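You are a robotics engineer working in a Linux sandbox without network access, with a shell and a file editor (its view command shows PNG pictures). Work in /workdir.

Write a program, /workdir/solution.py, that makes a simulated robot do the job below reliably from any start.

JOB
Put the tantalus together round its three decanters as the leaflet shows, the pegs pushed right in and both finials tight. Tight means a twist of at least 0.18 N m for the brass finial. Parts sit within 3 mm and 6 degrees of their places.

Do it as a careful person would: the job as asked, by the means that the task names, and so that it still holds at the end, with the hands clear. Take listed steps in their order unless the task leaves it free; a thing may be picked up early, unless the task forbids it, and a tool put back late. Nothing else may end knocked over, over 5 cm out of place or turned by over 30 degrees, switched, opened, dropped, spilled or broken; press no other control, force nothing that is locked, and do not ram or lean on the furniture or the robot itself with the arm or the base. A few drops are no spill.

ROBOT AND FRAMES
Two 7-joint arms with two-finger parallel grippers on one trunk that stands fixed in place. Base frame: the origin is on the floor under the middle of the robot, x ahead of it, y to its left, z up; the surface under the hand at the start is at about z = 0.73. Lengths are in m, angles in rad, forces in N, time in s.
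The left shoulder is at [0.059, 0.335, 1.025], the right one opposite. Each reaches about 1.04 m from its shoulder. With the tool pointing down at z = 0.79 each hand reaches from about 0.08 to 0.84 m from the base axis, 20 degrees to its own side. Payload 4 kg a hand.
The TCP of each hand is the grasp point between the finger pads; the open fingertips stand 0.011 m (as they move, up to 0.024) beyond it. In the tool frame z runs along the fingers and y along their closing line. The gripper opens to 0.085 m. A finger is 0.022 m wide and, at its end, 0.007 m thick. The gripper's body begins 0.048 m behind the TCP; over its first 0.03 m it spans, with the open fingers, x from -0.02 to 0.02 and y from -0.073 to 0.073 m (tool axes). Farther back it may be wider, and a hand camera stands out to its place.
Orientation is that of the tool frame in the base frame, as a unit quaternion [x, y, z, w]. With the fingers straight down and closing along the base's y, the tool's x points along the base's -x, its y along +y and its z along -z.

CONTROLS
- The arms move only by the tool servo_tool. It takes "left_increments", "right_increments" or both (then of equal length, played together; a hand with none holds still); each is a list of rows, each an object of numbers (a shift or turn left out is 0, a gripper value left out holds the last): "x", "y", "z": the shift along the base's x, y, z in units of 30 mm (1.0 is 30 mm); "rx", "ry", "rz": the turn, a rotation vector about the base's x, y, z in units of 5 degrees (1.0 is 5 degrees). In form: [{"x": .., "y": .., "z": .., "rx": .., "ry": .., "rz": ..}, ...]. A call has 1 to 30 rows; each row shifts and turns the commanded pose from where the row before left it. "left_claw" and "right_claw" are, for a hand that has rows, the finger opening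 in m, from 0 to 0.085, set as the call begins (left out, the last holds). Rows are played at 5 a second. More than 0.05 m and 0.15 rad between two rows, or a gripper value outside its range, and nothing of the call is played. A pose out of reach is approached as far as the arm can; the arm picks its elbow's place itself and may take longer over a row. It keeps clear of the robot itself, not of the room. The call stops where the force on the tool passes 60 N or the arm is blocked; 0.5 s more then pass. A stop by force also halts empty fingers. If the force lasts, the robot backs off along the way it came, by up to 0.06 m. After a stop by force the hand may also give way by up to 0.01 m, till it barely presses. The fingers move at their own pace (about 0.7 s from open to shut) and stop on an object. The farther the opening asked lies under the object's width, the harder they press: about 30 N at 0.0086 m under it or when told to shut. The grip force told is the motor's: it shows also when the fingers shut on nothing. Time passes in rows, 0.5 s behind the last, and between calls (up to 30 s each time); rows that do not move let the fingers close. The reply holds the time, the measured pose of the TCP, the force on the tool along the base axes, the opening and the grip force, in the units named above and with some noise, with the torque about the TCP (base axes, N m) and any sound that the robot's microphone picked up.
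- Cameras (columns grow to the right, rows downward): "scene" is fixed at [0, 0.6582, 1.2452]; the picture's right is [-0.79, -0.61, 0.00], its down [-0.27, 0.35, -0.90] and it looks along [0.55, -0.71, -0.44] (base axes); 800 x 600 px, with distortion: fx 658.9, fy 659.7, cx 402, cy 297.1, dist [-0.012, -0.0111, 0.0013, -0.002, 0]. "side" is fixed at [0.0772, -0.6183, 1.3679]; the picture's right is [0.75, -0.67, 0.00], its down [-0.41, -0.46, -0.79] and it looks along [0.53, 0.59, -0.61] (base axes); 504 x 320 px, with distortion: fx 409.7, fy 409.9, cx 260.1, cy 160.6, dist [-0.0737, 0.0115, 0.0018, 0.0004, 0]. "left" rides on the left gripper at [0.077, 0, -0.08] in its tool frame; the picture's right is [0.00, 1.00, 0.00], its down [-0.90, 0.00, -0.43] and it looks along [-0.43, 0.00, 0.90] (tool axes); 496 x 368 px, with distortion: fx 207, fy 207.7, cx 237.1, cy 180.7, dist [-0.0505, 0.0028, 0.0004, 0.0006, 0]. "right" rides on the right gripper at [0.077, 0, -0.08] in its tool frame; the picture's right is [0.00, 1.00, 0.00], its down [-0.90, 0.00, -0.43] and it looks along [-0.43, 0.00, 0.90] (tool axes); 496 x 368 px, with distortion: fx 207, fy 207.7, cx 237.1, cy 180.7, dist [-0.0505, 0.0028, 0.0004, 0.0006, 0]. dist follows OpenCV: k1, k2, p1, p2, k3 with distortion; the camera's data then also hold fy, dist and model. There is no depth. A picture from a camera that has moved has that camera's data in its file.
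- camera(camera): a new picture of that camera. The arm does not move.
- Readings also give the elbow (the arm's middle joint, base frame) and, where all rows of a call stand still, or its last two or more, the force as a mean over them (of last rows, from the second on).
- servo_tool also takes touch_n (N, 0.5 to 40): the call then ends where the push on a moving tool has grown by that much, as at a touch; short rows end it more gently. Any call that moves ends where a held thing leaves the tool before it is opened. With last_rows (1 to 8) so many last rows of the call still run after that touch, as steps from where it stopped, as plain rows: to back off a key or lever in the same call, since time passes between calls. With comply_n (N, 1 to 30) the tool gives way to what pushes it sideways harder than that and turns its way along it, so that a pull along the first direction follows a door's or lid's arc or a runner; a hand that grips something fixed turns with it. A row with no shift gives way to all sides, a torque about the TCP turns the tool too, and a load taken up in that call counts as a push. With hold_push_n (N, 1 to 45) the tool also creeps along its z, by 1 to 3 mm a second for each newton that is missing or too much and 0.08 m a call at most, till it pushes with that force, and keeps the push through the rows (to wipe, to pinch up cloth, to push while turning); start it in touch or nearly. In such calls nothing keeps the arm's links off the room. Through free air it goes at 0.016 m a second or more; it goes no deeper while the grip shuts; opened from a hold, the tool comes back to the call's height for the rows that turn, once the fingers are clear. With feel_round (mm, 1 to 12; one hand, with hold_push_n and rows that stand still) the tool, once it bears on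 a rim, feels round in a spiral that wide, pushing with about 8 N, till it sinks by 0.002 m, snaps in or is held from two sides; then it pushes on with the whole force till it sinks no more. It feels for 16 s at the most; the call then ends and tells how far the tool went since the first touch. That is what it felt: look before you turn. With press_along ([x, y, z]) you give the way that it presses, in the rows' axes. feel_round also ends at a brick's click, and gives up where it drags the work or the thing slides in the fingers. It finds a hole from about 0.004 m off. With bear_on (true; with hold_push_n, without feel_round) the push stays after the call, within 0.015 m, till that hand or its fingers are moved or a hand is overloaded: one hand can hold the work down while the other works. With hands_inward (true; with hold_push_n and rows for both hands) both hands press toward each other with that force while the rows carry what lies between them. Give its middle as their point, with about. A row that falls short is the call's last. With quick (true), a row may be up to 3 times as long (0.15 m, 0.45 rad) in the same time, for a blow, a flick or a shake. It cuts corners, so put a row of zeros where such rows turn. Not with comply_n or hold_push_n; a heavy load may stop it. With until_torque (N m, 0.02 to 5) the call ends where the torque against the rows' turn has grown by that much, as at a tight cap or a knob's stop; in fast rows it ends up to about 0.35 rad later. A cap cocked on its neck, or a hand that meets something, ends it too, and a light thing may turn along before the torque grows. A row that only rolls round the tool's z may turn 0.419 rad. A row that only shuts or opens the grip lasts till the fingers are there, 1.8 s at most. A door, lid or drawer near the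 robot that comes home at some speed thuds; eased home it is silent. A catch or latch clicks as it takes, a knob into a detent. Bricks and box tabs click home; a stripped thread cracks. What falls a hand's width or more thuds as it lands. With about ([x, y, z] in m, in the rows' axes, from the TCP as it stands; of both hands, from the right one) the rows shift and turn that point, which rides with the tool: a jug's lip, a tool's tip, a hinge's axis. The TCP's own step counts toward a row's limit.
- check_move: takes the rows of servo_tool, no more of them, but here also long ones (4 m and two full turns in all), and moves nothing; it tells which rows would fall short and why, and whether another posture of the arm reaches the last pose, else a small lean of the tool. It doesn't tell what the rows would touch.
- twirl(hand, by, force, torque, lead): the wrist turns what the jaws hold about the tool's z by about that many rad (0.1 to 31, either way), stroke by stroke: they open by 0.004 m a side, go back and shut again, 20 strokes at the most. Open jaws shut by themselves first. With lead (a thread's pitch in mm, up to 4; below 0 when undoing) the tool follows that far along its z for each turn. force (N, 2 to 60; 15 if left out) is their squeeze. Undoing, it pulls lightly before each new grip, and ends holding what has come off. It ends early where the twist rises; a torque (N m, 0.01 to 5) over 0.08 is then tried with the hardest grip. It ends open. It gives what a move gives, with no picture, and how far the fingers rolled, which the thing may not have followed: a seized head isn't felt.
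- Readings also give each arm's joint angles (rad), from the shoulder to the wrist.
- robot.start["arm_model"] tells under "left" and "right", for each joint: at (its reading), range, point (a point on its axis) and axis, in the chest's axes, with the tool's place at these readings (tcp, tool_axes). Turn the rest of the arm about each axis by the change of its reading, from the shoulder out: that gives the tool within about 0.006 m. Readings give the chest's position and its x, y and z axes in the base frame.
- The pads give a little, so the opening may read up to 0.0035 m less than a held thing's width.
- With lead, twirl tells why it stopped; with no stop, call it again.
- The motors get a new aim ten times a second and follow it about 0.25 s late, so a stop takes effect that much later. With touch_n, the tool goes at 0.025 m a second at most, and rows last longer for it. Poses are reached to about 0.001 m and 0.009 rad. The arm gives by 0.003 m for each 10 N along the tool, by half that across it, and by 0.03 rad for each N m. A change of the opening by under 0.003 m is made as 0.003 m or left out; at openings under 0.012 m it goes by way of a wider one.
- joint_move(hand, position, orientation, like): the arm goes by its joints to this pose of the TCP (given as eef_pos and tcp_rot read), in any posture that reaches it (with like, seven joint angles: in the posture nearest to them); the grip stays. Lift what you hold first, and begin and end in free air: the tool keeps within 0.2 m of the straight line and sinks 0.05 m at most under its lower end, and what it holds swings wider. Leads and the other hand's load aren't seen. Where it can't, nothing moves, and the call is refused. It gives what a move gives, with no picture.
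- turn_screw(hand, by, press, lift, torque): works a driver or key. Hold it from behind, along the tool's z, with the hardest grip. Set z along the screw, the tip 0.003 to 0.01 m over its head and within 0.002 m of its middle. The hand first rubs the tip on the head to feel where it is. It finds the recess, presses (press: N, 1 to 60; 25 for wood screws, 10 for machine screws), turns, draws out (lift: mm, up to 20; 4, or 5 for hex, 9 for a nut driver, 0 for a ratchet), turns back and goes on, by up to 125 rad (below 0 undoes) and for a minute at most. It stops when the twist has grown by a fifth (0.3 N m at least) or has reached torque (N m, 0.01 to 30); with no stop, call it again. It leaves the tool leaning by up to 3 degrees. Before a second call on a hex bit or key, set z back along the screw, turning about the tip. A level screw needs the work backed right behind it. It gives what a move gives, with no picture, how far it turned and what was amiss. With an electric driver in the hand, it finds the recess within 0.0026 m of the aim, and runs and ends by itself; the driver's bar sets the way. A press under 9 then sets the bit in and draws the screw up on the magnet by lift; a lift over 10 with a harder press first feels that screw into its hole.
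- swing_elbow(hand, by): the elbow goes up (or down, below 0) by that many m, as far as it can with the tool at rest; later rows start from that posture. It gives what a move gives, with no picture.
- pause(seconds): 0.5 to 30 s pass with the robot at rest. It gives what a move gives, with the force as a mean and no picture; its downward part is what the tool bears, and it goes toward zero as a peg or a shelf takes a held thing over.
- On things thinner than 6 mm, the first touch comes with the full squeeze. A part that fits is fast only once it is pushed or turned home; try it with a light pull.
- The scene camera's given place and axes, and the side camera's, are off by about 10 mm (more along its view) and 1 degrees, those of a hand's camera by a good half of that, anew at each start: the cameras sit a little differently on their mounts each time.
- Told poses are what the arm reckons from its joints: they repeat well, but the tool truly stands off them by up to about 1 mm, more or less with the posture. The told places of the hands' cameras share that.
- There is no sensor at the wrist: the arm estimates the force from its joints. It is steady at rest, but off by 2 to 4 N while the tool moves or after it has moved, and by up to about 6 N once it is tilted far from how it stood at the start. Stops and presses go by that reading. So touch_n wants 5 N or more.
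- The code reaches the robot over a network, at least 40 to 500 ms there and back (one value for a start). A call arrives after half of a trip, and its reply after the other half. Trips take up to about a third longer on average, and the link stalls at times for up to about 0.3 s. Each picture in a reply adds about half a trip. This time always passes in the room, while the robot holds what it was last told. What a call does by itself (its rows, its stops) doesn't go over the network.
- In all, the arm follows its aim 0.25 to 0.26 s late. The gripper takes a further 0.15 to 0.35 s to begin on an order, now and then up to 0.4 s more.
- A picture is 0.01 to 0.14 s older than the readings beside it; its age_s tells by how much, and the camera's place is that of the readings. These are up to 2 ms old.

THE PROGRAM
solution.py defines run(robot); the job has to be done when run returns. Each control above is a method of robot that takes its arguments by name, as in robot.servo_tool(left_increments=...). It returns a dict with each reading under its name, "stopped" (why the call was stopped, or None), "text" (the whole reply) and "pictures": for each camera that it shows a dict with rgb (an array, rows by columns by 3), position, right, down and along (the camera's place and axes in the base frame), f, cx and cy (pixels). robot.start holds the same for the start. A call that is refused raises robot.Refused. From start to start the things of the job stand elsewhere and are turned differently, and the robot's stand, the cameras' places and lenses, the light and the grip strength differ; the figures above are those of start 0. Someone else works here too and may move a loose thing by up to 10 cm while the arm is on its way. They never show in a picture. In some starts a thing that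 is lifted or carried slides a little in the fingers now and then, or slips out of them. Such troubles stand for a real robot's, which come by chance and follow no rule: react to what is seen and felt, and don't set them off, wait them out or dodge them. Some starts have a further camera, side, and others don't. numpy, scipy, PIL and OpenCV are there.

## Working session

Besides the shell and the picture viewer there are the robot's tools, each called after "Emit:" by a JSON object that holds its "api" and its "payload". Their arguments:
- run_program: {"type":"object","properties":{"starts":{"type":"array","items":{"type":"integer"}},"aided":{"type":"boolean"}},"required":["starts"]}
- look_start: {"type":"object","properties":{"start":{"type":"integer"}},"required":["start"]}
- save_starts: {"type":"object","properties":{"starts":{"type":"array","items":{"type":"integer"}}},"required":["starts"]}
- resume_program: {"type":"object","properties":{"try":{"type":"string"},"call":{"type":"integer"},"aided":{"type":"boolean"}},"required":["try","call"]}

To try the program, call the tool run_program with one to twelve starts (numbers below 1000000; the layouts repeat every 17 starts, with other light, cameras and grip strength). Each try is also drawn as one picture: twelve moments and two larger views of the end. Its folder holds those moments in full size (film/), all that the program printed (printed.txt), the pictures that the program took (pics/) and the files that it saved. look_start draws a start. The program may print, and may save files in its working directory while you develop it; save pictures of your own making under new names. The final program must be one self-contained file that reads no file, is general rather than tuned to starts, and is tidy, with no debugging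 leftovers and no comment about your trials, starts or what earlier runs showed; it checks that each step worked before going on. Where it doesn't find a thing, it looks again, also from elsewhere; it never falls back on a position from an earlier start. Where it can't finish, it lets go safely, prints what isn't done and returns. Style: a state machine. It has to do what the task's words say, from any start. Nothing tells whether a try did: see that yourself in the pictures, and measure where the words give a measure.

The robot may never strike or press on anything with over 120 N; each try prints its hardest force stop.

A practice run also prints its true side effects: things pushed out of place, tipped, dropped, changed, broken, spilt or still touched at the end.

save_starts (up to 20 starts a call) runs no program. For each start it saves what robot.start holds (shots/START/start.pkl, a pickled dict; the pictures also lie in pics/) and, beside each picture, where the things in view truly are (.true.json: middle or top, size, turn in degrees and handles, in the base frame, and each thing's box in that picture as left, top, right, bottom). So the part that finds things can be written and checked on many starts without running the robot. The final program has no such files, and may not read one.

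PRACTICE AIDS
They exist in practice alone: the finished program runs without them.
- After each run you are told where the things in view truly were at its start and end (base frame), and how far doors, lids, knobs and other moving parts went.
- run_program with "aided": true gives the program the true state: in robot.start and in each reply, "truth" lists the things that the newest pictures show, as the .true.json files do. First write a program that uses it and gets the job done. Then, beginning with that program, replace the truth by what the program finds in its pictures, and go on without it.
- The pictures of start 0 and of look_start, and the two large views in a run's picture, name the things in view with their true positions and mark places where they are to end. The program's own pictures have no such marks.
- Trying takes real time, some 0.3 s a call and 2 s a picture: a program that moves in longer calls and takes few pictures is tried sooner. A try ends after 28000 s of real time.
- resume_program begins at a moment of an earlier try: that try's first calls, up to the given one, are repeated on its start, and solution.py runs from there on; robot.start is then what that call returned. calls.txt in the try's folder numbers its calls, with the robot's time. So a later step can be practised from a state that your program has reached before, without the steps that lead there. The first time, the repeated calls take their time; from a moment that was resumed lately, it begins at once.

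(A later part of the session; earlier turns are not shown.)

```bash
cd /workdir && cat src/f_robot.py
```

```text
# ---------------------------------------------------------------- the robot

ROW_UNITS = np.repeat((30 * MM, 5 * DEG), 3)
OPEN, GIVE_ALONG = 85 * MM, 0.25 * MM


def to_rows(poses):
    steps = (between(a, b) / ROW_UNITS for a, b in zip(poses, poses[1:]))
    return [dict(zip(("x", "y", "z", "rx", "ry", "rz"), map(float, step))) for step in steps]


def straight(start, goal, count):
    """Evenly spaced poses along the straight way to a goal."""
    motion = between(start, goal)
    return [moved(start, motion * (k + 1) / count) for k in range(count)]


def backed(tool, by=HOVER):
    """A tool pose drawn back along the fingers."""
    return tool @ shift(-Z * by)


class Arm:
    """One arm: its last readings, its camera and the part that it holds.

    grip is the tool's pose in the frame of the load, and taken_at its pose when it took the load.
    While the hand is in among things, way_back holds the free pose that it came from. A folded
    wrist is bent the other way round, and swivel is the turn of the upper arm, which is 0 with
    the elbow at its highest.
    """

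    def __init__(self, hand, start):
        self.hand = hand
        self.load = self.grip = self.taken_at = self.way_back = None
        self.read(start)
        self.mount = np.eye(4)
        self.camera_in_tool = inv(self.pose) @ camera_pose(start["pictures"][hand])

    def read(self, reply):
        self.pose = shift(reply[self.hand + "_eef_pos"])
        self.pose[:3, :3] = Rotation.from_quat(reply[self.hand + "_tcp_rot"]).as_matrix()
        joints = reply[self.hand + "_joint angles"]
        self.twist, self.folded = np.pi - OUTWARD[self.hand] * joints[6], joints[5] < 0
        self.swivel, self.width = abs(joints[2]), reply[self.hand + "_width"]
        self.force = np.array(reply.get(self.hand + "_mean force", reply[self.hand + "_force"]))
        if self.load:
            self.load.pose = self.pose @ inv(self.grip)

    @property
    def state(self):
        return to_states(self.hand, self.pose, None if self.folded else self.twist)

    @property
    def tangled(self):
        return self.folded or self.swivel > 1.6

    def spheres(self, opening=None):
        """What moves with the tool: the hand, also at a new opening, and its load."""
        spheres = [hand_spheres(width) for width in (self.width, opening) if width is not None]
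        if self.load:
            spheres.append(self.load.shape.spheres(self.grip))
        return np.vstack(spheres)


class Rig:
    """Both arms, moved along lists of tool poses."""

    def __init__(self, robot):
        self.robot = robot
        self.arms = {hand: Arm(hand, robot.start) for hand in HANDS}

    def other(self, arm):
        return self.arms[HANDS[1 - HANDS.index(arm.hand)]]

    def call(self, control, **arguments):
        """Use a control and take its readings in; gives the reply."""
        try:
            reply = getattr(self.robot, control)(**arguments)
        except self.robot.Refused as refusal:
            raise Setback(f"{control} was refused: {refusal}") from refusal
        for arm in self.arms.values():
            arm.read(reply)
        for arm in self.arms.values():
            if arm.load and ("left the tool" in (reply["stopped"] or "") or arm.width < 4 * MM):
                lost, arm.load = arm.load, None
                lost.sure = False
                raise Setback(f"the {lost.name} slipped out of the fingers")
        return reply

    def play(self, paths, claw=None, still=2, **options):
        """Move arms through equally long lists of poses; tells whether a touch ended the move."""
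        rows = {arm: to_rows([arm.pose, *poses]) + [{"x": 0.0}] * still for arm, poses in paths.items()}
        for first in range(0, max(map(len, rows.values())), 30):
            for arm in rows:
                options[arm.hand + "_increments"] = rows[arm][first:first + 30]
                if claw is not None:
                    options[arm.hand + "_claw"] = float(np.clip(claw, 0, OPEN))
            stopped = self.call("servo_tool", **options)["stopped"]
            if stopped and "as much as was asked" in stopped:
                return True
            if stopped:
                raise (Blocked if "blocked" in stopped else Setback)(stopped)
        return False

    def slide(self, arm, goal, step=15 * MM, **options):
        """Go straight to a tool pose; tells whether a touch ended the move."""
        motion = between(arm.pose, goal)
        count = int(max(norm(motion[:3]) / step, norm(motion[3:]) / min(0.12, 6 * step))) + 1
        return self.play({arm: straight(arm.pose, goal, count)}, **options)

    def settle(self, arm, goal):
        """Go to a near tool pose in free air, correcting for what the joints fall short by."""
        for _ in range(4):
            error = stride(between(arm.pose, goal) * (1, 1, 1, 0.4, 0.4, 0.4))
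            if error < 0.6 * MM or self.slide(arm, goal, 5 * MM, touch_n=12):
                break

    def creep(self, arm, goal, what):
        """Go straight and slowly to a tool pose where nothing should be met."""
        if self.slide(arm, goal, 5 * MM, touch_n=10):
            raise Setback(f"the {arm.hand} hand met something on its way to the {what}")

    def lower(self, arm, goal):
        """Go down to a tool pose, and a little beyond, unless the load bears; tells whether it does."""
        free = arm.force[2]
        bears = (self.slide(arm, goal, 4 * MM, touch_n=7)
                 or self.slide(arm, shift(-6 * MM * Z) @ goal, 2 * MM, touch_n=7))
        self.play({arm: []}, still=3)
        if arm.force[2] - free > 5:
            self.slide(arm, shift(Z * GIVE_ALONG * (arm.force[2] - free - 3)) @ arm.pose)
        return bears

    def push(self, arm, ahead, distance, limit, stay=None):
        """Push step by step, by a distance or up to a force, and ease off again.

        The hand that is to stay backs the work and keeps its place. Gives how far the push
        went, and the force at its end.
        """
        starts = {each: each.pose for each in (arm, stay) if each}
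        free, step = arm.force, (6 if stay else 2.5) * MM

        def gone():
            moves = [between(start, each.pose)[:3] @ ahead for each, start in starts.items()]
            return moves[0] - sum(moves[1:])

        def force():
            return (free - arm.force) @ ahead

        def advance(by):
            goals = {**starts, arm: shift(ahead * (gone() + by)) @ starts[arm]}
            self.play({each: straight(each.pose, goal, 3) for each, goal in goals.items()}, still=3)

        try:
            for _ in range(45):
                if gone() > distance - MM or force() > limit:
                    break
                advance(min(step, distance - gone() + 1.5 * MM))
            result = gone(), force()
        except Blocked:
            result = gone(), np.inf
        for _ in range(15):
            if force() > 4:
                advance(-step * min(1, force() / 8))
        return result

    def set_claw(self, arm, opening):
        self.play({arm: []}, claw=opening, still=5)

    def can_follow(self, arm, path):
        """Whether the robot itself finds that the arm gets along a path of states."""
        lengths = stride(np.diff(path, axis=0)) + 1e-6
        counts = 1 + ((30 - len(lengths)) * lengths / lengths.sum()).astype(int)
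        states = [np.linspace(a, b, n + 1)[1:] for a, b, n in zip(path, path[1:], counts)]
        rows = to_rows([arm.pose, *to_poses(np.vstack(states))])
        try:
            reply = self.robot.check_move(**{arm.hand + "_increments": rows})
        except self.robot.Refused:
            return False
        return not any("would fall short" in key for key in reply)

    def follow(self, arm, path, claw=None):
        """Travel along a path of states, easing into each corner; a blocked arm goes back."""
        step = (30 if arm.load else 42) * MM
        poses = []
        for a, b in zip(path, path[1:]):
            count = int(max(norm(b[:3] - a[:3]) / step, norm(b[3:] - a[3:]) / 0.135)) + 1
            shares = np.r_[0.5:count, count, count] / count
            poses += list(to_poses(a + np.outer(shares, b - a)))
        try:
            self.play({arm: poses}, claw=claw, still=1)
        except Blocked:
            reached = np.argmin([stride(between(arm.pose, pose)) for pose in poses])
            self.play({arm: [*poses[:reached][::-1], to_poses(path[0])]})
            raise
        if stride(between(arm.pose, poses[-1])) > 6 * MM:
            self.slide(arm, poses[-1])
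        if stride(between(arm.pose, poses[-1])) > 6 * MM:
            raise Setback(f"the {arm.hand} arm fell short of its goal")

    def look(self, arm):
        picture = self.robot.camera(camera=arm.hand)["pictures"][arm.hand]
        arm.pose = camera_pose(picture) @ inv(arm.camera_in_tool)
        if arm.load:
            arm.load.pose = arm.pose @ inv(arm.grip)
        return View(picture, arm.mount, arm.pose, arm.width, arm.load)
```

```bash
cd /workdir && cat src/g_skills.py
```

```text
# ---------------------------------------------------------------- skills

HIGH_VIEWS = ((0.45, 0.15, 10), (0.62, 0.22, 20), (0.5, 0.38, 90),
              (0.55, 0.05, 90), (0.5, 0.18, 180), (0.52, 0.17, 260))
USUAL_JOINTS = [0.0, 0.2, 0.0, 1.5, 0.0, 1.4, 1.8]
SEATED, AMISS = (1.2, 1.2, 1.5, 0.7, 0.7, 1.5), (3, 3, 8, 3, 3, 3)
NUDGES = [np.sqrt(0.9 * k) * np.array([np.cos(2.4 * k), np.sin(2.4 * k)]) for k in range(14)]
PEG_NUDGES = sorted(grid((0, 2.2, -2.2), (0, 2.6, -2.4, 5.2, 7.8)) * MM,
                    key=lambda nudge: norm((nudge - (0, MM)) * (2, 1)))


def tool_at(hand, x, y, z, heading):
    """The pose of a tool that points down, with y and the heading counted outward."""
    return to_poses(np.array([x, OUTWARD[hand] * y, z, 0, 0, OUTWARD[hand] * heading * DEG]))


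class Worker(Rig):
    """What the robot can do with the things on the table: look, take, put down and fit."""

    def __init__(self, robot):
        super().__init__(robot)
        self.world, self.lights, self.keep_free = World(), {}, []

    # ---- getting about

    def obstacles(self, arm, *left_out):
        return self.world.around(arm.load, *left_out) + [Part("hand", HAND, pose=self.other(arm).pose)]

    def inland(self):
        """The bounds within which parts are carried: well over the table."""
        return self.world.top + [[0.08], [-0.08]]

    def try_travel(self, arm, tool, claw=None):
        """Go to a tool pose by a clear path; tells whether there is one."""
        if arm.swivel > 0.5 and not arm.tangled:
            self.call("swing_elbow", hand=arm.hand, by=0.3)
        path = find_path(arm.hand, arm.state, to_states(arm.hand, tool), arm.spheres(claw),
                         self.obstacles(arm), self.inland() if arm.load else None)
        if path is None or not self.can_follow(arm, path):
            return False
        self.follow(arm, path, claw)
        return True

    def travel(self, arm, tool, claw=None):
        if not self.try_travel(arm, tool, claw):
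            raise Setback(f"there is no clear path for the {arm.hand} hand")

    def park(self, arm):
        """Take an arm out of the other's way; one that is tangled gets its usual posture back."""
        parked, high = tool_at(arm.hand, 0.43, 0.47, 1.05, 80), tool_at(arm.hand, 0.44, 0.33, 1.11, 80)
        if not arm.tangled and (stride(between(arm.pose, parked)) < 20 * MM or self.try_travel(arm, parked)):
            return
        for _ in range(6):
            if arm.pose[2, 3] > 1.09 or any(self.try_travel(arm, tool_at(arm.hand, 0.42, 0.3, 1.1, heading))
                                            for heading in (180, 100, 260, 40, 320)):
                self.call("joint_move", hand=arm.hand, position=high[:3, 3].tolist(), like=USUAL_JOINTS,
                          orientation=Rotation.from_matrix(high[:3, :3]).as_quat().tolist())
                break
            self.creep(arm, shift(LIFT) @ backed(arm.pose, 10 * MM), "free air")
        self.travel(arm, parked)

    def get_ready(self, arm):
        """Leave the table to one arm."""
        self.park(self.other(arm))
        if arm.tangled:
            self.park(arm)

    def approach(self, tools, opening, left_out=(), hands=HANDS, costs=0, hover=HOVER):
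        """Hover before the handiest of some tool poses; gives the arm and the pose, or Nones."""
        options = []
        for arm in (self.arms[hand] for hand in hands):
            total = costs + 0.4 * stride(to_states(arm.hand, tools) - arm.state) + effort(
                arm.hand, tools, [-hover * tools[:, :3, 2]], hand_spheres(opening), self.world.around(*left_out))
            options += [(total[k], arm, tools[k]) for k in np.flatnonzero(np.isfinite(total))]
        for _, arm, tool in sorted(options, key=lambda option: option[0])[:8]:
            self.get_ready(arm)
            if self.try_travel(arm, backed(tool, hover), opening):
                return arm, tool
        return None, None

    def withdraw(self, arm):
        """Leave the things by the way that the hand came."""
        self.slide(arm, arm.way_back)
        arm.way_back = None

    # ---- looking

    def see(self, arm):
        view = self.look(arm)
        view.sort_colours(self.lights[arm.hand])
        return view

    def look_over(self, arm, attempt):
        """Pictures of the table from high up; each further attempt looks from elsewhere."""
        self.get_ready(arm)
        views, other_way = [], np.sin(2.0 * attempt) * np.array([-0.05, 0.08, 25])
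        for x, y, heading in HIGH_VIEWS + other_way:
            if any(self.try_travel(arm, tool_at(arm.hand, x, y, z, heading), OPEN) for z in (1.02, 1.07)):
                views.append(self.look(arm))
        if not views:
            raise Setback(f"the {arm.hand} hand gets nowhere to look")
        if arm.hand not in self.lights:
            self.lights[arm.hand] = table_light(views)
        for view in views:
            view.sort_colours(self.lights[arm.hand])
        return views

    def look_round(self, point, distance, hands=HANDS):
        """Pictures of a point from four sides, with the tool a distance from it or more."""
        views = []
        for side in range(4):
            heading, lean, across, farther = grid(90 * side + np.array([-30, 0, 30]), (0, -25, 25),
                                                  (0, -25, 25), (0, 0.05, 0.11)).T
            states = np.c_[np.tile(point, (len(lean), 1)), np.c_[across, lean, heading] * DEG]
            tools = to_poses(states) @ shift(np.outer(distance + farther, -Z))
            costs = 10 * farther + (abs(across) + abs(lean + 10)) / 80
            clear = gaps(hand_spheres(OPEN), tools, self.world.around()) > 0.9 * BERTH
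            arm, _ = self.approach(tools[clear], OPEN, (), hands, costs[clear], 0)
            if arm:
                views.append(self.see(arm))
        return views

    def spot(self, part, views, within=np.inf):
        """Note where a part, or the plinth, lies now; that should be near where it was."""
        pose, quality = self.world.follow_up(part, views)
        if quality < FOUND or stride(between(part.pose, pose)) > within:
            part.sure = False
            raise Setback(f"the {part.name} is not where it was")
        self.world.put(part, pose)

    def track(self, arm, view):
        """Note how the load sits in the fingers now."""
        arm.load.pose = self.world.follow_load(arm.load, view, arm.taken_at)
        arm.grip = inv(arm.load.pose) @ arm.pose

    def locate(self, slot, views):
        """Note where the plinth and what bears a slot stand; gives the slot's place."""
        world, plinth = self.world, self.world.plinth
        for host in slot.hosts:
            world.find_upright(host.part, host.part.shape.like(plinth.pose @ host.pose, host.part.pose), views)
        near = [] if slot.hosts else world.best_views(plinth, plinth.pose, views)
        if near and slot.parts[0].shape is DECANTER:
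            pose, quality = world.refit(plinth, plinth.pose, near, 3, STANDING)
            return slot.place(pose if quality > 0.6 else plinth.pose)
        if near:
            self.spot(plinth, near)
        return slot.place(plinth.pose)

    def measure(self, slot, views):
        """How far a part stands out of its slot, by the views; endless if it is awry or gone."""
        part, home = slot.part, self.locate(slot, views)
        home = part.shape.like(home, part.pose)
        part.pose = home @ shift(Z * np.sign(slot.depth) * slot.out)
        pose, quality = self.world.follow_up(part, views, doubt(SEATED, home), doubt(AMISS, home))
        middle = shift(part.shape.middle)
        off = between(UPRIGHT, inv(home @ middle) @ pose @ middle)
        if quality < FOUND or norm(off[:2]) > 4 * MM + 0.05 * abs(off[2]) or norm(off[3:]) > 7 * DEG:
            return np.inf
        part.pose, slot.out = shift(home[:3, :3] @ off[:3]) @ home, off[2] * np.sign(slot.depth)
        return slot.out

    def inspect(self, slot, arm):
        """Look how a part sits in its slot; gives how far it stands out."""
        if np.isinf(self.measure(slot, [self.see(arm)])):
            raise Setback(f"the {slot.part.name} is not seen in its place")
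        return slot.out

    # ---- taking and leaving

    def take(self, arm, part, leg):
        """Grip a part as a leg says, wherever the camera then shows it to be, and lift it."""
        hold = inv(part.pose) @ leg.take
        self.travel(arm, backed(leg.take), leg.width + SLACK)
        for _ in range(3):
            view = self.see(arm)
            self.spot(part, [view], 20 * MM)
            error = stride(between(arm.pose, backed(part.pose @ hold)))
            self.settle(arm, backed(part.pose @ hold))
            if error < 4 * MM:
                break
        arm.way_back = arm.pose
        self.creep(arm, part.pose @ hold, part.name)
        pose, quality = self.world.follow_up(part, [view, self.see(arm)])
        if quality > FOUND and stride(between(arm.pose, pose @ hold)) < 6 * MM:
            part.pose = pose
        self.settle(arm, part.pose @ hold)
        self.set_claw(arm, 0)
        if abs(arm.width - leg.width) > 4 * MM:
            self.set_claw(arm, leg.width + SLACK)
            part.sure = False
            raise Setback(f"the fingers did not get the {part.name}")
        left_over = between(UPRIGHT, inv(part.pose @ hold) @ arm.pose) * (1, 0, 1, 0, 1, 0)
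        arm.load, arm.grip = part, hold @ moved(UPRIGHT, left_over)
        arm.taken_at, arm.way_back = arm.pose, shift(LIFT) @ arm.pose
        self.withdraw(arm)

    def let_go(self, arm):
        """Open the fingers and draw them back."""
        arm.load, arm.way_back = None, backed(arm.pose)
        self.set_claw(arm, arm.width + 0.7 * SLACK)
        self.withdraw(arm)

    def put_down(self, arm, pose):
        """Set the load down on the table, from where it hangs over its place."""
        part = arm.load
        self.track(arm, self.see(arm))
        tool = part.shape.like(pose, part.pose) @ arm.grip
        arm.way_back = shift(LIFT) @ tool
        self.settle(arm, arm.way_back)
        self.lower(arm, tool)
        self.let_go(arm)
        part.pose = at_rest(part.shape, part.pose)
        self.spot(part, [self.see(arm)], 20 * MM)

    def put_anywhere(self, arm):
        """Set the load down at the handiest free place."""
        part, spheres, options = arm.load, hand_spheres(arm.width + SLACK), []
        for pose, cost, _ in stops(self.world, part, self.keep_free):
            poses = pose @ part.shape.spins
            drops = (-headroom(spheres, poses @ arm.grip)).clip(0, 0.02)
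            poses = shift(np.outer(drops, Z)) @ poses
            tools = shift(2 * MM * Z) @ poses @ arm.grip
            costs = (cost + 100 * drops + 0.6 * stride(to_states(arm.hand, tools) - arm.state)
                     + effort(arm.hand, tools, [LIFT], spheres, self.obstacles(arm)))
            options += [(costs[k], poses[k]) for k in np.argsort(costs)[:2] if np.isfinite(costs[k])]
        for _, pose in sorted(options, key=lambda option: option[0])[:12]:
            if self.try_travel(arm, shift(LIFT) @ pose @ arm.grip):
                return self.put_down(arm, pose)
        raise Setback(f"there is no place to put the {part.name} down")

    def can_carry(self, arm, part, leg, way):
        """Whether there are clear paths, within the arm's reach, for all of a leg."""
        take, leave = (to_states(arm.hand, tool) for tool in (leg.take, leg.leave))
        hover, lifted, before = (state + np.r_[by, 0, 0, 0] for state, by in (
            (take, -HOVER * leg.take[:3, 2]), (take, LIFT), (leave, way)))
        laden = np.vstack([hand_spheres(leg.width), part.shape.spheres(inv(part.pose) @ leg.take)])
        there = find_path(arm.hand, arm.state, hover, arm.spheres(leg.width + SLACK), self.obstacles(arm))
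        if there is None:
            return False
        onward = find_path(arm.hand, lifted, before, laden, self.obstacles(arm, part), self.inland())
        return onward is not None and self.can_follow(arm, np.array([*there, take, *onward, leave]))

    def bring(self, part, goal=None, waiting=()):
        """Do the next move toward a goal, or set a part aside.

        Gives the arm if it now holds the part before the goal. waiting lists the parts for
        which this one is being taken out of the way.
        """
        world, states = self.world, [arm.state for arm in self.arms.values()]
        for leg in itertools.islice(plan(world, part, goal, world.around(part), self.keep_free, states), 30):
            arm, way = self.arms[leg.hand], goal.way if leg.stop is None else LIFT
            self.get_ready(arm)
            part.tried[leg.hand, leg.hold] += 1
            if self.can_carry(arm, part, leg, way):
                pose = leg.leave @ inv(leg.take) @ part.pose
                self.take(arm, part, leg)
                self.travel(arm, shift(way) @ pose @ arm.grip)
                return arm if leg.stop is None else self.put_down(arm, pose)
        fixed = world.around(part, *(other for other in world.loose() if other not in waiting))
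        for leg in itertools.islice(plan(world, part, goal, fixed, self.keep_free, states), 10):
            tools = np.array([leg.take, backed(leg.take), leg.leave, backed(leg.leave)])
            if len(waiting) < 3 and self.clear_away(hand_spheres(leg.width + SLACK), tools, (*waiting, part)):
                return None
        part.snags, part.sure = part.snags + 1, False
        raise Setback(f"the hands don't get at the {part.name}")

    def clear_away(self, spheres, tools, waiting=()):
        """Move the loose part that is most in the way of spheres; tells whether there is one."""
        near = {part: gaps(spheres, tools, [part]).min() for part in self.world.loose() if part not in waiting}
        part = min(near, key=near.get, default=None)
        if part is None or near[part] > 8 * MM:
            return False
        self.bring(part, None, waiting)
        return True

    # ---- fitting

    def line_up(self, arm, slot, views):
        """Hold the load squarely before its slot; gives the tool's pose for the load at home."""
        for _ in range(4):
            views.append(self.see(arm))
            self.track(arm, views[-1])
            home = self.locate(slot, views)
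            tool = arm.load.shape.like(home, arm.load.pose) @ arm.grip
            before = shift(slot.way_out(home)) @ tool
            error = stride(between(arm.pose, before))
            if min(headroom(arm.spheres(), before), gaps(hand_spheres(arm.width), before, self.obstacles(arm))) < 0:
                raise Setback(f"the {arm.load.name} sits awry in the fingers")
            if error > 12 * MM:
                self.travel(arm, before)
                views.clear()
            self.settle(arm, before)
            if error < 1.5 * MM:
                break
        arm.way_back = arm.pose
        return tool

    def look_along(self, arm):
        """Pictures from either side of the hand's place, along the load, and back to that place."""
        start, views = arm.pose, []
        along = arm.load.pose[:3, 0] * np.sign(arm.load.pose[:3, 0] @ start[:3, 0])
        for by in (-0.07, 0.1):
            if self.try_travel(arm, shift(along * by + (-0.045, 0, 0.02)) @ start):
                views.append(self.see(arm))
        self.travel(arm, start)
        return views

    def insert(self, arm, slot):
        """Lower the load into its slot until it bears, trying again where it meets the rim."""
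        part, plinth = arm.load, self.world.plinth
        views = self.look_along(arm) if len(slot.hosts) == 2 else []
        for nudge in NUDGES:
            tool = shift(plinth.pose[:3, :2] @ nudge * slot.play) @ self.line_up(arm, slot, views)
            self.settle(arm, shift(Z * (slot.depth + 8 * MM)) @ tool)
            bears, gone = self.lower(arm, shift(Z * slot.short) @ tool), 0
            if part.shape is STOPPER:
                gone, force = self.push(arm, -Z, arm.pose[2, 3] - tool[2, 3] + 7 * MM, 20)
                bears = bears or force > 6
            self.track(arm, self.see(arm))
            slot.out = part.pose[2, 3] - slot.place(plinth.pose)[2, 3]
            if not bears and slot.out < slot.short - 4 * MM:
                break
            if slot.out < slot.within or gone > 6 * MM:
                part.slot, slot.out, arm.way_back = slot, max(slot.out, 0), None
                return
            self.slide(arm, shift(Z * (slot.depth + slot.lead - slot.out)) @ arm.pose)
            del views[2 * (len(slot.hosts) == 2):]
        plinth.sure = False
        raise Setback(f"the {part.name} does not go in")

    def feed(self, arm, stay, slot):
        """Push the peg in the fingers most of the way into its hole, against the other hand."""
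        for nudge in PEG_NUDGES:
            tool = self.line_up(arm, slot, [])
            home = slot.place(self.world.plinth.pose)
            ahead = home[:3, 2]
            self.settle(arm, shift(slot.way_out(home) + nudge @ [home[:3, 0], Z]) @ tool)
            gone, _ = self.push(arm, ahead, 12 * MM - slot.lead, 14, stay)
            if gone > 6 * MM - slot.lead:
                arm.load.slot, arm.load, arm.way_back = slot, None, None
                gone += self.push(arm, ahead, slot.short - slot.depth - slot.lead - gone, 21, stay)[0]
                slot.out = -slot.depth - slot.lead - gone
                slot.part.pose = home @ shift(-Z * slot.out)
                self.let_go(arm)
                return self.inspect(slot, arm)
            self.withdraw(arm)
        raise Setback("the peg does not go in")

    def back_up(self, stay, tools):
        """Set a shut hand against the back of the plinth, in one of some tool poses."""
        back = self.world.plinth.pose[:3, 1]
        for tool in tools[:10]:
            behind = shift(10 * MM * back) @ tool
            if self.try_travel(stay, backed(behind), 0):
                stay.way_back = backed(behind)
                self.creep(stay, behind, "back of the plinth")
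                return self.creep(stay, shift(-1.5 * MM * back) @ tool, "back of the plinth")
        raise Setback("the other hand does not get behind the plinth")

    def drive_home(self, arm, stay, slot):
        """Push a peg that sticks out with the shut fingertips; tells whether it is then home."""
        for limit in (22, 36):
            home, out = slot.place(self.world.plinth.pose), slot.out
            tool = shift(-home[:3, 2] * (out + 5 * MM)) @ home @ PUSHER
            arm.way_back = backed(tool)
            self.slide(arm, arm.way_back, claw=0)
            self.creep(arm, tool, "peg")
            self.settle(arm, tool)
            gone, force = self.push(arm, home[:3, 2], out + 12 * MM, limit, stay)
            self.slide(arm, shift(-5 * MM * home[:3, 2]) @ arm.pose)
            self.withdraw(arm)
            self.set_claw(arm, 40 * MM)
            slot.out = max(0, out + 5 * MM - gone)
            if (out < 1.5 * MM or self.inspect(slot, arm) < 1.5 * MM) and force > limit:
                return True
        return False
```

```bash
cd /workdir && cat src/h_job.py; cat dev/ed.py
```

```text
# ---------------------------------------------------------------- the job

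TWIST, THREAD_PITCH = 0.25, 1 * MM
MOST_SETBACKS, MOST_ROUNDS = 10, 40


class Job(Worker):
    """The state machine: each state does one piece of work and names the state that follows."""

    def __init__(self, robot):
        super().__init__(robot)
        self.steps, self.plinth_placed = leaflet(self.world), False
        self.rounds, self.setbacks = Counter(), Counter()

    def run(self):
        state = "survey"
        while state != "end":
            self.rounds[state] += 1
            try:
                state = getattr(self, state)()
            except Setback as setback:
                print(f"{state}: {setback}")
                self.setbacks[state] += 1
                state = "recover" if self.setbacks[state] <= MOST_SETBACKS else "give_up"
            if self.rounds[state] > MOST_ROUNDS:
                state = "give_up"

    # ---- states

    def survey(self):
        """Look over the table, first from high up and then closer, and find what is not known."""
        world, first = self.world, self.rounds["survey"] == 1
        views = [view for arm in self.arms.values() for view in self.look_over(arm, self.rounds["survey"] - 1)]
        volume = Volume(views)
        world.note_table(*volume.table_top())
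        mounts = [arm.mount for arm in self.arms.values()] if world.plinth.pose is None else []
        self.find_plinth(views, volume, mounts)
        self.verify(views)
        lost = [part for part in world.parts if not part.sure]
        world.search([part for part in lost if part.shape in (LEAFLET, BAR, POST, DECANTER)], views, volume)
        if first or any(not part.sure for part in lost):
            for hand in HANDS[::-1]:
                views += self.look_round(world.plinth.centre - 0.04 * X, 0.13, [hand])
            world.put(world.plinth, world.refit(world.plinth, world.plinth.pose, views, 6, mounts=mounts)[0])
            self.verify(views)
            world.peg_rest.sure &= all(peg.pose is not None for peg in world.pegs)
            world.search([part for part in world.parts if not part.sure], views, Volume(views))
        for part in lost:
            if part.sure and part in world.pieces and not (first and self.lies_as_usual(part)):
                world.reorient(part, self.look_round(part.centre, 0.08) or views)
        world.table |= cv2.dilate(footprints(world.around(*world.fixtures)), np.ones((11, 11)))
        if missing := [part.name for part in world.pieces if not part.sure]:
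            raise Setback("not found: " + ", ".join(missing))
        return "review" if all(part.sure for part in world.fixtures) or self.rounds["survey"] > 2 else "survey"

    def review(self):
        """Look from all sides at what was being fitted; if it is not in its slot, it is lost."""
        for slot in [slot for step in self.steps for slot in self.open_slots(step) if slot.part]:
            part = slot.part
            if self.measure(slot, self.look_round(part.centre, 0.1 + part.shape.half[2])) > abs(slot.depth):
                part.sure, part.slot = False, None
        return "seek"

    def seek(self):
        """Look for a lost part round the place where it was last."""
        world = self.world
        for part in [part for part in world.pieces if not part.sure][:1]:
            views = self.look_round(np.r_[part.centre[:2], TABLE], 0.24 if part.shape is POST else 0.18)
            self.verify(views)
            world.search([part], views, Volume(views), norm(FLOOR[..., :2] - part.centre[:2], axis=-1) < 0.2)
            if part.sure:
                world.reorient(part, self.look_round(part.centre, 0.08) or views)
            return "seek" if part.sure and part.snags % 3 != 2 else "survey"
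        return "make_room"

    def make_room(self):
        """Take the bar from behind the plinth, where the work will shut it off."""
        world = self.world
        if not self.open_slots("pegs"):
            self.keep_free = []
            return "posts"
        self.keep_free = [Part("room to work", WORK_ROOM, pose=work_pose(world, self.steps))]
        if gaps(BAR.spheres(), world.bar.pose, self.keep_free) > 0:
            return "posts"
        self.bring(world.bar)
        return "make_room"

    def posts(self):
        return "posts" if self.stand_in_place("posts") else "pegs" if self.plinth_placed else "move_plinth"

    def move_plinth(self):
        """Slide the plinth to where nothing fixed is before the peg holes."""
        world, plinth = self.world, self.world.plinth
        goal = work_pose(world, self.steps) if self.open_slots("pegs") else plinth.pose
        self.plinth_placed = stride(between(plinth.pose, goal)) < MM
        if self.plinth_placed:
            return "pegs"
        self.keep_free[0].pose = goal
        if self.clear_away(PLINTH.spheres(), np.array([plinth.pose, *straight(plinth.pose, goal, 6)])[1:]):
            return "move_plinth"
        arm, tool = self.approach(plinth.pose @ WEB_GRIPS, WEB + SLACK, [plinth])
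        if not arm:
            raise Setback("the hands don't get at the plinth")
        hold, arm.way_back = inv(plinth.pose) @ tool, arm.pose
        self.spot(plinth, [self.see(arm)], 10 * MM)
        self.settle(arm, backed(plinth.pose @ hold))
        self.creep(arm, plinth.pose @ hold, "plinth")
        self.set_claw(arm, 0)
        try:
            self.slide(arm, goal @ hold, 4 * MM, touch_n=15)
        finally:
            world.put(plinth, at_rest(PLINTH, arm.pose @ inv(hold)))
        self.let_go(arm)
        self.spot(plinth, [self.see(arm)])
        return "move_plinth"

    def pegs(self):
        """Push a peg right in, with the other hand behind the plinth."""
        world, plinth = self.world, self.world.plinth
        for slot in self.open_slots("pegs")[:1]:
            peg = self.part_for(slot)
            options = teams(slot, plinth.pose, world.around(plinth, peg))
            if not options:
                return self.clear_lane(slot, peg)
            pushers = {pusher for _, pusher, _ in options}
            if slot.part:
                arm, _ = self.approach((peg.pose @ PUSHER)[None], 40 * MM, [peg], pushers)
                if not arm:
                    raise Setback("the hands don't get at the peg")
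            else:
                arm = self.fetch(slot, pushers)
            if arm:
                self.locate(slot, [self.see(arm)])
                stay, options = self.other(arm), teams(slot, plinth.pose, world.around(plinth, peg), 1.5 * MM)
                self.back_up(stay, [tool for _, pusher, tool in options if pusher == arm.hand])
                if arm.load:
                    self.feed(arm, stay, slot)
                slot.done = self.drive_home(arm, stay, slot)
                self.slide(stay, shift(10 * MM * plinth.pose[:3, 1]) @ stay.pose)
                self.withdraw(stay)
                if not slot.done:
                    raise Setback("the peg is not right in")
            return "pegs"
        self.keep_free = []
        return "decanters"

    def decanters(self):
        return "decanters" if self.stand_in_place("decanters") else "stoppers"

    def stoppers(self):
        """Push a stopper into its decanter: in the fingers and then, if need be, with their tips."""
        for slot in self.open_slots("stoppers")[:1]:
            if slot.part:
                self.press_on_top(slot)
            elif arm := self.fetch(slot):
                self.insert(arm, slot)
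                self.let_go(arm)
                self.inspect(slot, arm)
            return "stoppers"
        return "bar"

    def bar(self):
        return "bar" if self.stand_in_place("bar") else "finials"

    def finials(self):
        """Start a finial on its stud, or twirl one that is started until it is tight."""
        for slot in self.open_slots("finials")[:1]:
            if slot.part:
                self.tighten(slot)
            elif arm := self.fetch(slot):
                self.insert(arm, slot)
                arm.load, arm.way_back = None, backed(arm.pose)
                self.screw_down(arm, slot, 4.0)
                self.withdraw(arm)
                self.inspect(slot, arm)
            return "finials"
        return "check"

    def check(self):
        """Look the whole over; a peg that has worked its way out gets another push."""
        world = self.world
        if self.rounds["check"] == 1:
            views = self.look_round(world.plinth.centre + 0.1 * Z, 0.2)
            for slot in self.steps["pegs"]:
                near = world.best_views(slot.part, slot.part.pose, views)
                slot.done = len(near) < 2 or not 2.5 * MM < self.measure(slot, near) < np.inf
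        return "make_room" if any(map(self.open_slots, self.steps)) else "finish"

    def recover(self):
        """Get both hands free and empty, so that the work can go on from what is there."""
        arms = sorted(self.arms.values(), key=lambda arm: arm.load is not None)
        for arm in arms:
            if arm.load and arm.load.slot:
                arm.load, arm.way_back = None, backed(arm.pose)
            if not arm.load and 4 * MM < arm.width:
                self.set_claw(arm, arm.width + 6 * MM)
        inside = {arm: straight(arm.pose, arm.way_back, 12) for arm in arms if arm.way_back is not None}
        for arm in inside:
            arm.way_back = None
        if inside:
            self.play(inside)
        for arm in arms:
            if arm.load:
                self.put_anywhere(arm)
            self.park(arm)
        known = self.world.plinth.sure and all(part.pose is not None for part in self.world.pieces)
        return "review" if known else "survey"

    def give_up(self):
        """Let go safely, as far as that can be done, and tell what is left."""
        try:
            self.recover()
        except Setback as setback:
            print(f"giving up: {setback}")
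            for arm in self.arms.values():
                self.set_down_here(arm)
        left = [f"{len(slots)} of the {step}" for step in self.steps if (slots := self.open_slots(step))]
        print("Not done: " + ", ".join(left) if left else "All parts are in, but could not be checked.")
        return "end"

    def finish(self):
        for arm in self.arms.values():
            self.park(arm)
        print("The tantalus is together.")
        return "end"

    # ---- pieces of work

    def open_slots(self, step):
        """The slots of a step that are still to do: the begun ones, then those with the nearest parts."""
        def farness(slot):
            return min((part.centre[0] for part in slot.parts if part.sure), default=0) - bool(slot.part)

        return sorted((slot for slot in self.steps[step] if not slot.done), key=farness)

    def find_plinth(self, views, volume, mounts):
        """Find the plinth; the first time, that also shows how the cameras sit on the hands."""
        world, plinth = self.world, self.world.plinth
        poses = volume.candidates(plinth, PLINTH.rests[0], FLOOR.reshape(-1, 3), 1)
        for pose in ([] if mounts else [plinth.pose]) + poses:
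            pose, quality = world.refit(plinth, PLINTH.like(pose, turn(-Z * np.pi / 2)), views, 12, mounts=mounts)
            if quality > 0.55:
                return world.put(plinth, pose)
        for mount in mounts:
            mount[:] = UPRIGHT
        raise Setback("the plinth is not found")

    def verify(self, views):
        """Bring the places of the loose parts up to date; those that are gone become unsure."""
        for part in self.world.loose():
            near = self.world.best_views(part, part.pose, views)
            if len(near) > 1:
                part.pose, quality = self.world.refit(part, part.pose, near, 6)
                part.sure = quality > FOUND

    @staticmethod
    def lies_as_usual(part):
        usual = IN_GROOVE if part.shape is PEG else part.shape.rests[0]
        return abs(part.pose[2, 2] - usual[2, 2]) < 0.1 and abs(part.pose[2, 3] - TABLE - usual[2, 3]) < 4 * MM

    def part_for(self, slot):
        """The part that is in a slot, or else the handiest of those that may go there."""
        place = slot.place(self.world.plinth.pose)[:3, 3]
        return slot.part or min((part for part in slot.parts if not part.slot),
                                key=lambda part: (part.snags, norm(part.centre - place)))

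    def fetch(self, slot, hands=HANDS):
        """Do the next move toward filling a slot; gives the arm if it holds the part before it.

        A tight-fitting part that is found in the slot already is not pulled out again.
        """
        part, home = self.part_for(slot), slot.place(self.world.plinth.pose)
        local = inv(home) @ part.pose
        out = local[2, 3] * np.sign(slot.depth)
        if slot.short and norm(local[:2, 3]) < 4 * MM and local[2, 2] > 0.99 and out < slot.within:
            part.slot, slot.out = slot, out
            return None
        part.dropped_in = [] if part.shape is PEG else [shift(Z * slot.short) @ home]
        stop_short = home[:3, 2] * min(slot.short, 0)
        return self.bring(part, Goal(shift(stop_short) @ home, slot.way_out(home) - stop_short, hands))

    def stand_in_place(self, step):
        """Work on the next part of a step that only has to be set in; tells whether there is one."""
        for slot in self.open_slots(step)[:1]:
            if not slot.part and (arm := self.fetch(slot)):
                self.insert(arm, slot)
                slot.out = 0
                self.let_go(arm)
                self.inspect(slot, arm)
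            if part := slot.part:
                slot.done = slot.out < 4 * MM
                if not slot.done:
                    part.slot = None
                    raise Setback(f"the {part.name} does not sit right")
                part.pose[2, 3] -= slot.out
            return True
        return False

    def clear_lane(self, slot, peg):
        """Move a loose part that keeps the hands from a peg hole, or else the plinth."""
        world, pose = self.world, self.world.plinth.pose
        options = teams(slot, pose, world.around(world.plinth, peg, *world.loose()))
        if not options:
            return "move_plinth"
        home, backstop = pose @ slot.pose, shift(10 * MM * pose[:3, 1]) @ options[0][2]
        lane = shift(np.outer((0, 0.5, 1), slot.way_out(home))) @ home @ PUSHER
        behind = np.array([options[0][2], backstop, backed(backstop, HOVER / 2), backed(backstop)])
        if not (self.clear_away(ROUND_A_PEG, lane, [peg]) or self.clear_away(SHUT, behind, [peg])):
            raise Setback("the way to the peg hole can't be cleared")
        return "pegs"

    def press_on_top(self, slot):
        """Press a stopper down with the shut fingertips, until these feel it to be home."""
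        part, home = slot.part, slot.place(self.world.plinth.pose)
        top = apply(home, Z * (STOPPER.high[2] + tip_reach(0)))[0]
        arm, tool = self.approach(shift(top + Z * (slot.out + 6 * MM)) @ STOPPER.spins @ DOWN, 0, [part])
        if not arm:
            raise Setback(f"the hands don't get at the {part.name}")
        arm.way_back = arm.pose
        self.slide(arm, tool, 5 * MM, touch_n=7)
        for limit in (22, 34, 48):
            _, force = self.push(arm, -Z, arm.pose[2, 3] - top[2] + 6 * MM, limit)
            slot.out = arm.pose[2, 3] - top[2]
            if slot.out < 1.5 * MM:
                break
        self.withdraw(arm)
        if force < limit:
            raise Setback(f"the {part.name} is not felt in its place")
        part.pose, slot.done = shift(Z * slot.out) @ home, slot.out < 3 * MM
        if not slot.done:
            raise Setback(f"the {part.name} does not go right down")

    def screw_down(self, arm, slot, by):
        """Twirl the finial between the fingers by an angle; tells whether it got tight."""
        reply = self.call("twirl", hand=arm.hand, by=by, torque=TWIST, lead=THREAD_PITCH / MM)
        slot.out = max(0, slot.out - THREAD_PITCH * reply.get("fingers rolled", 0) / (2 * np.pi))
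        if reply["stopped"] and "torque asked" not in reply["stopped"]:
            raise Setback(reply["stopped"])
        return bool(reply["stopped"])

    def tighten(self, slot):
        """Grip a finial afresh over its stud and twirl it until the twist is reached."""
        part, grip = slot.part, min(HOLDS[FINIAL], key=lambda hold: hold.cost)
        if slot.out > slot.depth - 2 * MM:
            part.slot = None
            raise Setback("the finial is not on its stud")
        arm, tool = self.approach(shift(part.pose[:3, 3]) @ FINIAL.spins @ grip.pose, grip.width + SLACK, [part])
        if not arm:
            raise Setback("the hands don't get at the finial")
        tool[:3, 3] = part.pose[:3, 3] + grip.pose[:3, 3]
        arm.way_back = backed(tool)
        self.settle(arm, arm.way_back)
        self.creep(arm, tool, part.name)
        self.settle(arm, tool)
        tight = any(self.screw_down(arm, slot, 12.0) for _ in range(5))
        self.let_go(arm)
        slot.done = (tight and slot.out < 2.5 * MM) or (self.inspect(slot, arm) < 4.5 * MM and tight)
        if not slot.done:
            raise Setback("the finial is not tight")

    def set_down_here(self, arm):
        """As a last resort, lower the load onto whatever is under it and leave it there."""
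        try:
            if arm.load:
                self.lower(arm, shift(Z * -headroom(arm.spheres(), arm.pose)) @ arm.pose)
                self.let_go(arm)
        except Setback as setback:
            print(f"giving up: {setback}")


def run(robot):
    Job(robot).run()
import glob
def sub(a,b,f=None):
    F=[g for g in sorted(glob.glob('/workdir/src/*.py')) if (f is None or g.split('/')[-1].startswith(f)) and a in open(g).read()]
    assert len(F)==1,(F,a)
    s=open(F[0]).read(); assert s.count(a)==1,(s.count(a),a); open(F[0],'w').write(s.replace(a,b))
```

```bash
cd /workdir/dev && cat t64.py t65.py | head -120; ls -t | head -30
```

```text
from rv import *
D=[]
for d in sorted(glob.glob('/workdir/runs/02[0-4]_*')):
    run=os.path.basename(d)
    try: R=records(run)
    except Exception as e: print(run,e); continue
    W=World()
    for r in R:
        if W.parts[r['part']].name=='peg' and r['truth'] and len(r['views'])==1 and abs(r['views'][0][4]-0.0157)<0.002:
            pose=r['prior']; c=apply(pose,PEG.middle)[0]
            T=[t for t in r['truth'] if 'peg' in t['name'] and norm(t['centre']-c)<0.02]
            if T and r['views'][0][0] in picfiles(r['dir']): r['t']=T[0]; r['run']=run; D.append(r)
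pickle.dump(D,open('pegs.pkl','wb')); print(len(D),len({r['run'] for r in D}))
from collections import Counter
print(Counter(int(r['t']['tilt']) for r in D))
first={}
for r in D: first.setdefault((r['run'],r['part']),r)
print(Counter(int(r['t']['tilt']) for r in first.values()))
from rv import *
D=pickle.load(open('pegs.pkl','rb'))
def truepitch(r):
    """pitch about tool y of the truth relative to prior, from the true tilt"""
    pose=r['prior']; tool=r['views'][0][3]
    want=np.cos((180-r['t']['tilt'])*DEG)
    A=np.arange(-25,25.01,0.1)*DEG
    z=(turn(np.outer(A,tool[:3,1]))@pose)[:,2,2]
    return A[abs(z-want).argmin()]/DEG
def pivoted(pose,tool,A):
    head=shift(apply(pose,Z*7.5*MM)[0]); return head@turn(np.outer(A,tool[:3,1]))@inv(head)@pose
if __name__=='__main__':
    first={}
    for r in D: first.setdefault((r['run'],r['part']),r)
    ims=[]
    for r in first.values():
        v=view(r,r['views'][0]); a=truepitch(r)
        P=pivoted(r['prior'],v.tool,(a+np.arange(-14,14.01,0.125))*DEG)
        tips=apply(P,Z[None]*PEG_LENGTH)[:,0]; pts=tips[:,None]+np.arange(-7,7.1,0.25)[:,None]*MM*v.tool[:3,1]
        im=(255*(v.sample(v.rgb,v.project(pts))/255.)**0.7).astype(np.uint8)[...,::-1].copy(); im[112,:6]=(0,255,0); im[:,-1]=0; ims.append(im)
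    tile(ims,32)
t71.py
t70.py
t69.py
t68.py
strips.pkl
t66.py
t67.py
t65.py
pegs.pkl
t64.py
t63.py
t62.py
st.py
t60.py
t61.py
sol.py
t59.py
e6.py
rv.py
t58.py
e5.py
e4.py
t57.py
t56.py
svall.sh
t55.py
e3.py
t54.py
t53.py
sv.py
```

```bash
cd /workdir/dev && cat hook.py; cat st.py; cat mockall.sh; cat build.py
```

```text
import pickle, time, traceback, os, resource
np.set_printoptions(suppress=True, precision=1, linewidth=250, legacy='1.25')
_MD = np.repeat((MM, DEG), 3)
_NAMES = {'plinth': 'tantalus plinth', 'post': 'end post', 'bar': 'locking bar', 'peg': 'brass peg', 'finial': 'brass finial', 'leaflet': 'tantalus leaflet'}
class _Robot:
    def __init__(s, robot):
        s.r = robot; s.start = robot.start; s.Refused = robot.Refused; s.n = 0; s.t = robot.start.get('time', 0); s.truth = []; s.last = None
        s.f = open('log.txt', 'w', buffering=1); s.depth = 0
    def log(s, *a): print(f'{s.n:4d} {s.t:6.0f} ' + ' ' * s.depth, *a, file=s.f)
    def __getattr__(s, name):
        def call(**k):
            s.n += 1
            if name == 'swing_elbow': before = (s.last or s.start)[k['hand'] + '_joint angles']
            try: r = getattr(s.r, name)(**k)
            except s.Refused as e: s.log('REFUSED', name, e); raise
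            if 'time' in r: s.t = r['time']
            if name == 'camera': s.truth = r.get('truth') or []
            elif name == 'check_move':
                for key in r:
                    if 'fall short' in key: s.log('  short:', key, str(r[key])[:230])
            else:
                s.last = r
                if r.get('stopped') and 'as much as' not in r['stopped']: s.log('STOPPED', r['stopped'][:150])
                for key in r:
                    if 'sound' in key or 'hear' in key: s.log('SOUND', r[key])
                if name == 'swing_elbow': s.log('SWING', k['hand'], np.round(before, 2).tolist(), '->', np.round(r[k['hand'] + '_joint angles'], 2).tolist(), 'elbow', np.round(r[k['hand'] + '_elbow'], 3).tolist(), r.get('stopped'))
                if name == 'joint_move': s.log('JOINT_MOVE', r[k['hand'] + '_joint angles'])
                if name == 'twirl': s.log('twirl', k['by'], r.get('fingers rolled'), r.get('strokes'), 'z', r[k['hand'] + '_eef_pos'], 'M', r[k['hand'] + '_moment'], 'F', r[k['hand'] + '_force'], 'w', r[k['hand'] + '_width'])
            return r
        return call
def _err(R, part, pose):
    c = apply(pose, part.shape.middle * (1, 1, 29 / 27.75) if part.shape is BAR else part.shape.middle)[0]
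    L = [t for t in R.truth if t['name'] == _NAMES.get(part.name, part.name)]
    if not L: return ''
    t = min(L, key=lambda t: norm(c - t['centre']))
    return f"err {(c - t['centre']) / MM} tilt {np.arccos(np.clip(pose[2, 2], -1, 1)) / DEG:.0f}/{t.get('tilt', 0)}" + (f" yaw {np.arctan2(pose[1, 0], pose[0, 0]) / DEG:.1f}/{t['yaw']}" if not part.shape.round and pose[2, 2] > 0.9 else '')
def _st(arm): return str((arm.state / _MD).round().astype(int))
def _traced(name, show=lambda *a, **k: '', after=None):
    f = getattr(Job, name)
    def g(self, *a, **k):
        R = self.robot; R.log(name.upper() if name in _STATES else name, show(self, *a, **k)); R.depth += 1
        try:
            r = f(self, *a, **k)
            if after: R.log('->', after(self, r, *a, **k))
            return r
        except Setback as e:
            if name in _STATES: R.log('SETBACK', e)
            raise
        finally: R.depth -= 1
    setattr(Job, name, g)
_STATES = 'survey review seek make_room posts move_plinth pegs decanters stoppers bar finials check recover give_up finish'.split()
for _n in _STATES: _traced(_n, lambda s: f'cpu {time.process_time():.0f}', (lambda s, r: '\n' + '\n'.join(f'      {p.name} {p.sure} ' + (f'{p.centre / MM} ' + _err(s.robot.everything(), p, p.pose) if p.pose is not None else '') for p in s.world.parts)) if _n == 'survey' else None)
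_traced('take', lambda s, arm, part, leg: f"{part.name} {arm.hand} {(to_states(arm.hand, leg.take) / _MD).round()} -> {(to_states(arm.hand, leg.leave) / _MD).round()} {'stop' if leg.stop is not None else ''}", lambda s, r, arm, *a: f'w {arm.width / MM:.1f} F {arm.force}')
_traced('put_down'); _traced('put_anywhere'); _traced('insert'); _traced('feed'); _traced('back_up', after=lambda s, r, stay, *a: f'{_st(stay)} F {stay.force}'); _traced('drive_home'); _traced('tighten'); _traced('press_on_top'); _traced('line_up')
_traced('measure', after=lambda s, r, *a: f'out {r / MM:.1f}')
_traced('lower', lambda s, arm, goal: f'F {arm.force}', lambda s, r, arm, goal: f'{between(goal, arm.pose) / _MD} F {arm.force}')
_traced('push', lambda s, arm, ahead, distance, limit, stay=None: f'{distance / MM:.1f} lim {limit}', lambda s, r, *a: f'gone {r[0] / MM:.1f} {r[1]:.0f}')
_traced('look_round', after=lambda s, r, *a: f'{len(r)} views')
_play = Job.play
def _logged_play(self, paths, claw=None, still=2, **o):
    start = {arm: arm.pose for arm in paths}
    r = _play(self, paths, claw, still, **o)
    if still == 3 and any(paths.values()): self.robot.log('   ', ' | '.join(f'{arm.hand[0]} {between(start[arm], arm.pose)[:3] / MM} F {arm.force}' for arm in paths))
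    return r
Job.play = _logged_play
_follow = Job.follow
def _logged_follow(self, arm, path, claw=None):
    t = self.robot.t; _follow(self, arm, path, claw)
    tw = wound(posture(arm.hand, arm.pose)[3], arm.twist)
    self.robot.log(f'go {arm.hand[0]} {_st(arm)} n{len(path)} {self.robot.t - t:.0f}s twist {arm.twist / DEG:.0f}/{tw / DEG:.0f} bend {posture(arm.hand, arm.pose)[2]:.2f} q {self.robot.last[arm.hand + "_joint angles"]}' + (f' OFF {(arm.state - path[-1]) / _MD}' if stride(arm.state - path[-1]) > 4 * MM else ''))
Job.follow = _logged_follow
_look = Job.look
def _logged_look(self, arm):
    v = _look(self, arm); R = self.robot; v.meta = (R.n, arm.hand, v.told, v.tool, arm.width); v.truth = R.truth
    for t in R.truth:
        R.all = [u for u in R.all if u['name'] != t['name'] or norm(np.subtract(u['centre'], t['centre'])) > 0.01] + [t]
    return v
Job.look = _logged_look
def _everything(R):
    class E: truth = R.all
    return E
_Robot.everything = _everything; _Robot.all = []
def _record(kind, part, prior, pose, quality, views, world, extra=None):
    J = _JOB[0]
    pickle.dump(dict(n=J.robot.n, kind=kind, part=world.parts.index(part), prior=prior, pose=pose, quality=quality, views=[v.meta for v in views], mounts={h: a.mount.copy() for h, a in J.arms.items()}, lights=dict(J.lights), world=[(p.pose, p.sure) for p in world.parts], extra=extra, truth=views[-1].truth if views else None), _FITS); _FITS.flush()
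_follow_up = World.follow_up
def _logged_follow_up(self, part, views, near=LEVEL, far=LEVEL):
    pose, q = _follow_up(self, part, views, near, far); R = _JOB[0].robot
    held = [a for a in _JOB[0].arms.values() if a.load is part]
    _record('follow', part, part.pose, pose, q, views, self, (near, far))
    R.log(f"fit {part.name}{' held' if held else ''} q {q:.2f} x{len(views)} d {between(part.pose @ shift(part.shape.middle), pose @ shift(part.shape.middle)) / _MD}", _err(R, part, pose))
    return pose, q
World.follow_up = _logged_follow_up
_follow_load = World.follow_load
def _logged_follow_load(self, part, view, taken_at):
    pose = _follow_load(self, part, view, taken_at); R = _JOB[0].robot
    _record('load', part, part.pose, pose, 1, [view], self, taken_at)
    R.log(f"fit {part.name} held q 1.00 x1 d {between(part.pose @ shift(part.shape.middle), pose @ shift(part.shape.middle)) / _MD}", _err(R, part, pose))
    return pose
World.follow_load = _logged_follow_load
_find_upright = World.find_upright
def _logged_find_upright(self, part, prior, views):
    old = part.pose; _find_upright(self, part, prior, views); R = _JOB[0].robot; pose = part.pose
    _record('upright', part, prior, pose, float(pose is not old), views, self, (None, None))
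    R.log(f"host {part.name} {'ok' if pose is not old else 'UNSEEN'} x{len(views)} d {between(prior, pose) / _MD}", _err(R, part, pose))
World.find_upright = _logged_find_upright
_JOB = []
def run(robot):
    global _FITS
    _FITS = open('fits.pkl', 'wb')
    job = Job(_Robot(robot)); _JOB.append(job)
    try: job.run()
    except Exception:
        job.robot.log(traceback.format_exc()); print(traceback.format_exc()[-600:])
    print(f'time {job.robot.t:.0f} calls {job.robot.n} cpu {time.process_time():.0f} mem {resource.getrusage(0).ru_maxrss // 1024}')
"""Mock job restored to the state of a real run at call n:  python3 st.py run n  -> continues in the mock"""
import mock
from mock import *
from rv import records
def state(run,n,verbose=True):
    r=[q for q in records(run) if q['n']<=n][-1]; lay=int(run.split('start')[1])%17
    m=Mock(lay,verbose); w=m.world; mock.T0=time.time()
    w.table|=cv2.dilate(footprints(w.around(*w.fixtures)),np.ones((11,11))); w.table[FLOOR[...,1]<w.plinth.centre[1]-0.2]=1
    for p,(pose,sure) in zip(w.parts,r['world']):
        if pose is not None: p.pose,p.sure=pose.copy(),True
    if r['quality'] and r['quality']>FOUND: w.parts[r['part']].pose=r['pose'].copy()
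    for step,slots in m.steps.items():
        for s in slots:
            for p in s.parts:
                if not p.slot and all(h.part for h in s.hosts) and norm(p.centre-apply(w.plinth.pose@s.pose,p.shape.middle)[0])<6*MM: p.slot=s; s.done=True
    w.table|=cv2.dilate(footprints(w.around(*w.fixtures)),np.ones((11,11)))
    m.plinth_placed=all(s.done for s in m.steps['posts'])
    return m
def show(m,extra=(),S=800):
    cv2.imwrite('/workdir/view/a.png',drawmap(m.world.parts,np.array([[*m.world.top[0],0],[m.world.top[0,0],m.world.top[1,1],0],[*m.world.top[1],0],[m.world.top[1,0],m.world.top[0,1],0]]),S,extra=extra))
if __name__=='__main__':
    m=state(sys.argv[1],int(sys.argv[2])); show(m); sol.MOST_SETBACKS=int(sys.argv[3]) if len(sys.argv)>3 else 1
    m.run(); print(m.legs)
cd /workdir/dev; (OMP_NUM_THREADS=1 python3 mock.py 0 1 2 3 4 5 6 7 8 > /tmp/m1.txt 2>&1 & OMP_NUM_THREADS=1 python3 mock.py 9 10 11 12 13 14 15 16 > /tmp/m2.txt 2>&1; wait; cat /tmp/m1.txt /tmp/m2.txt | grep -v together | cut -c1-260 | head -50)
import sys,glob
src=''.join(open(f).read() for f in sorted(glob.glob('/workdir/src/*.py')))
if open('/workdir/dev/sol.py').read()!=src: open('/workdir/dev/sol.py','w').write(src)
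if len(sys.argv)>1:
    open('/workdir/solution.py','w').write(src+''.join('\n'+open('/workdir/dev/'+f+'.py').read() for f in sys.argv[1:] if f!='final'))
```

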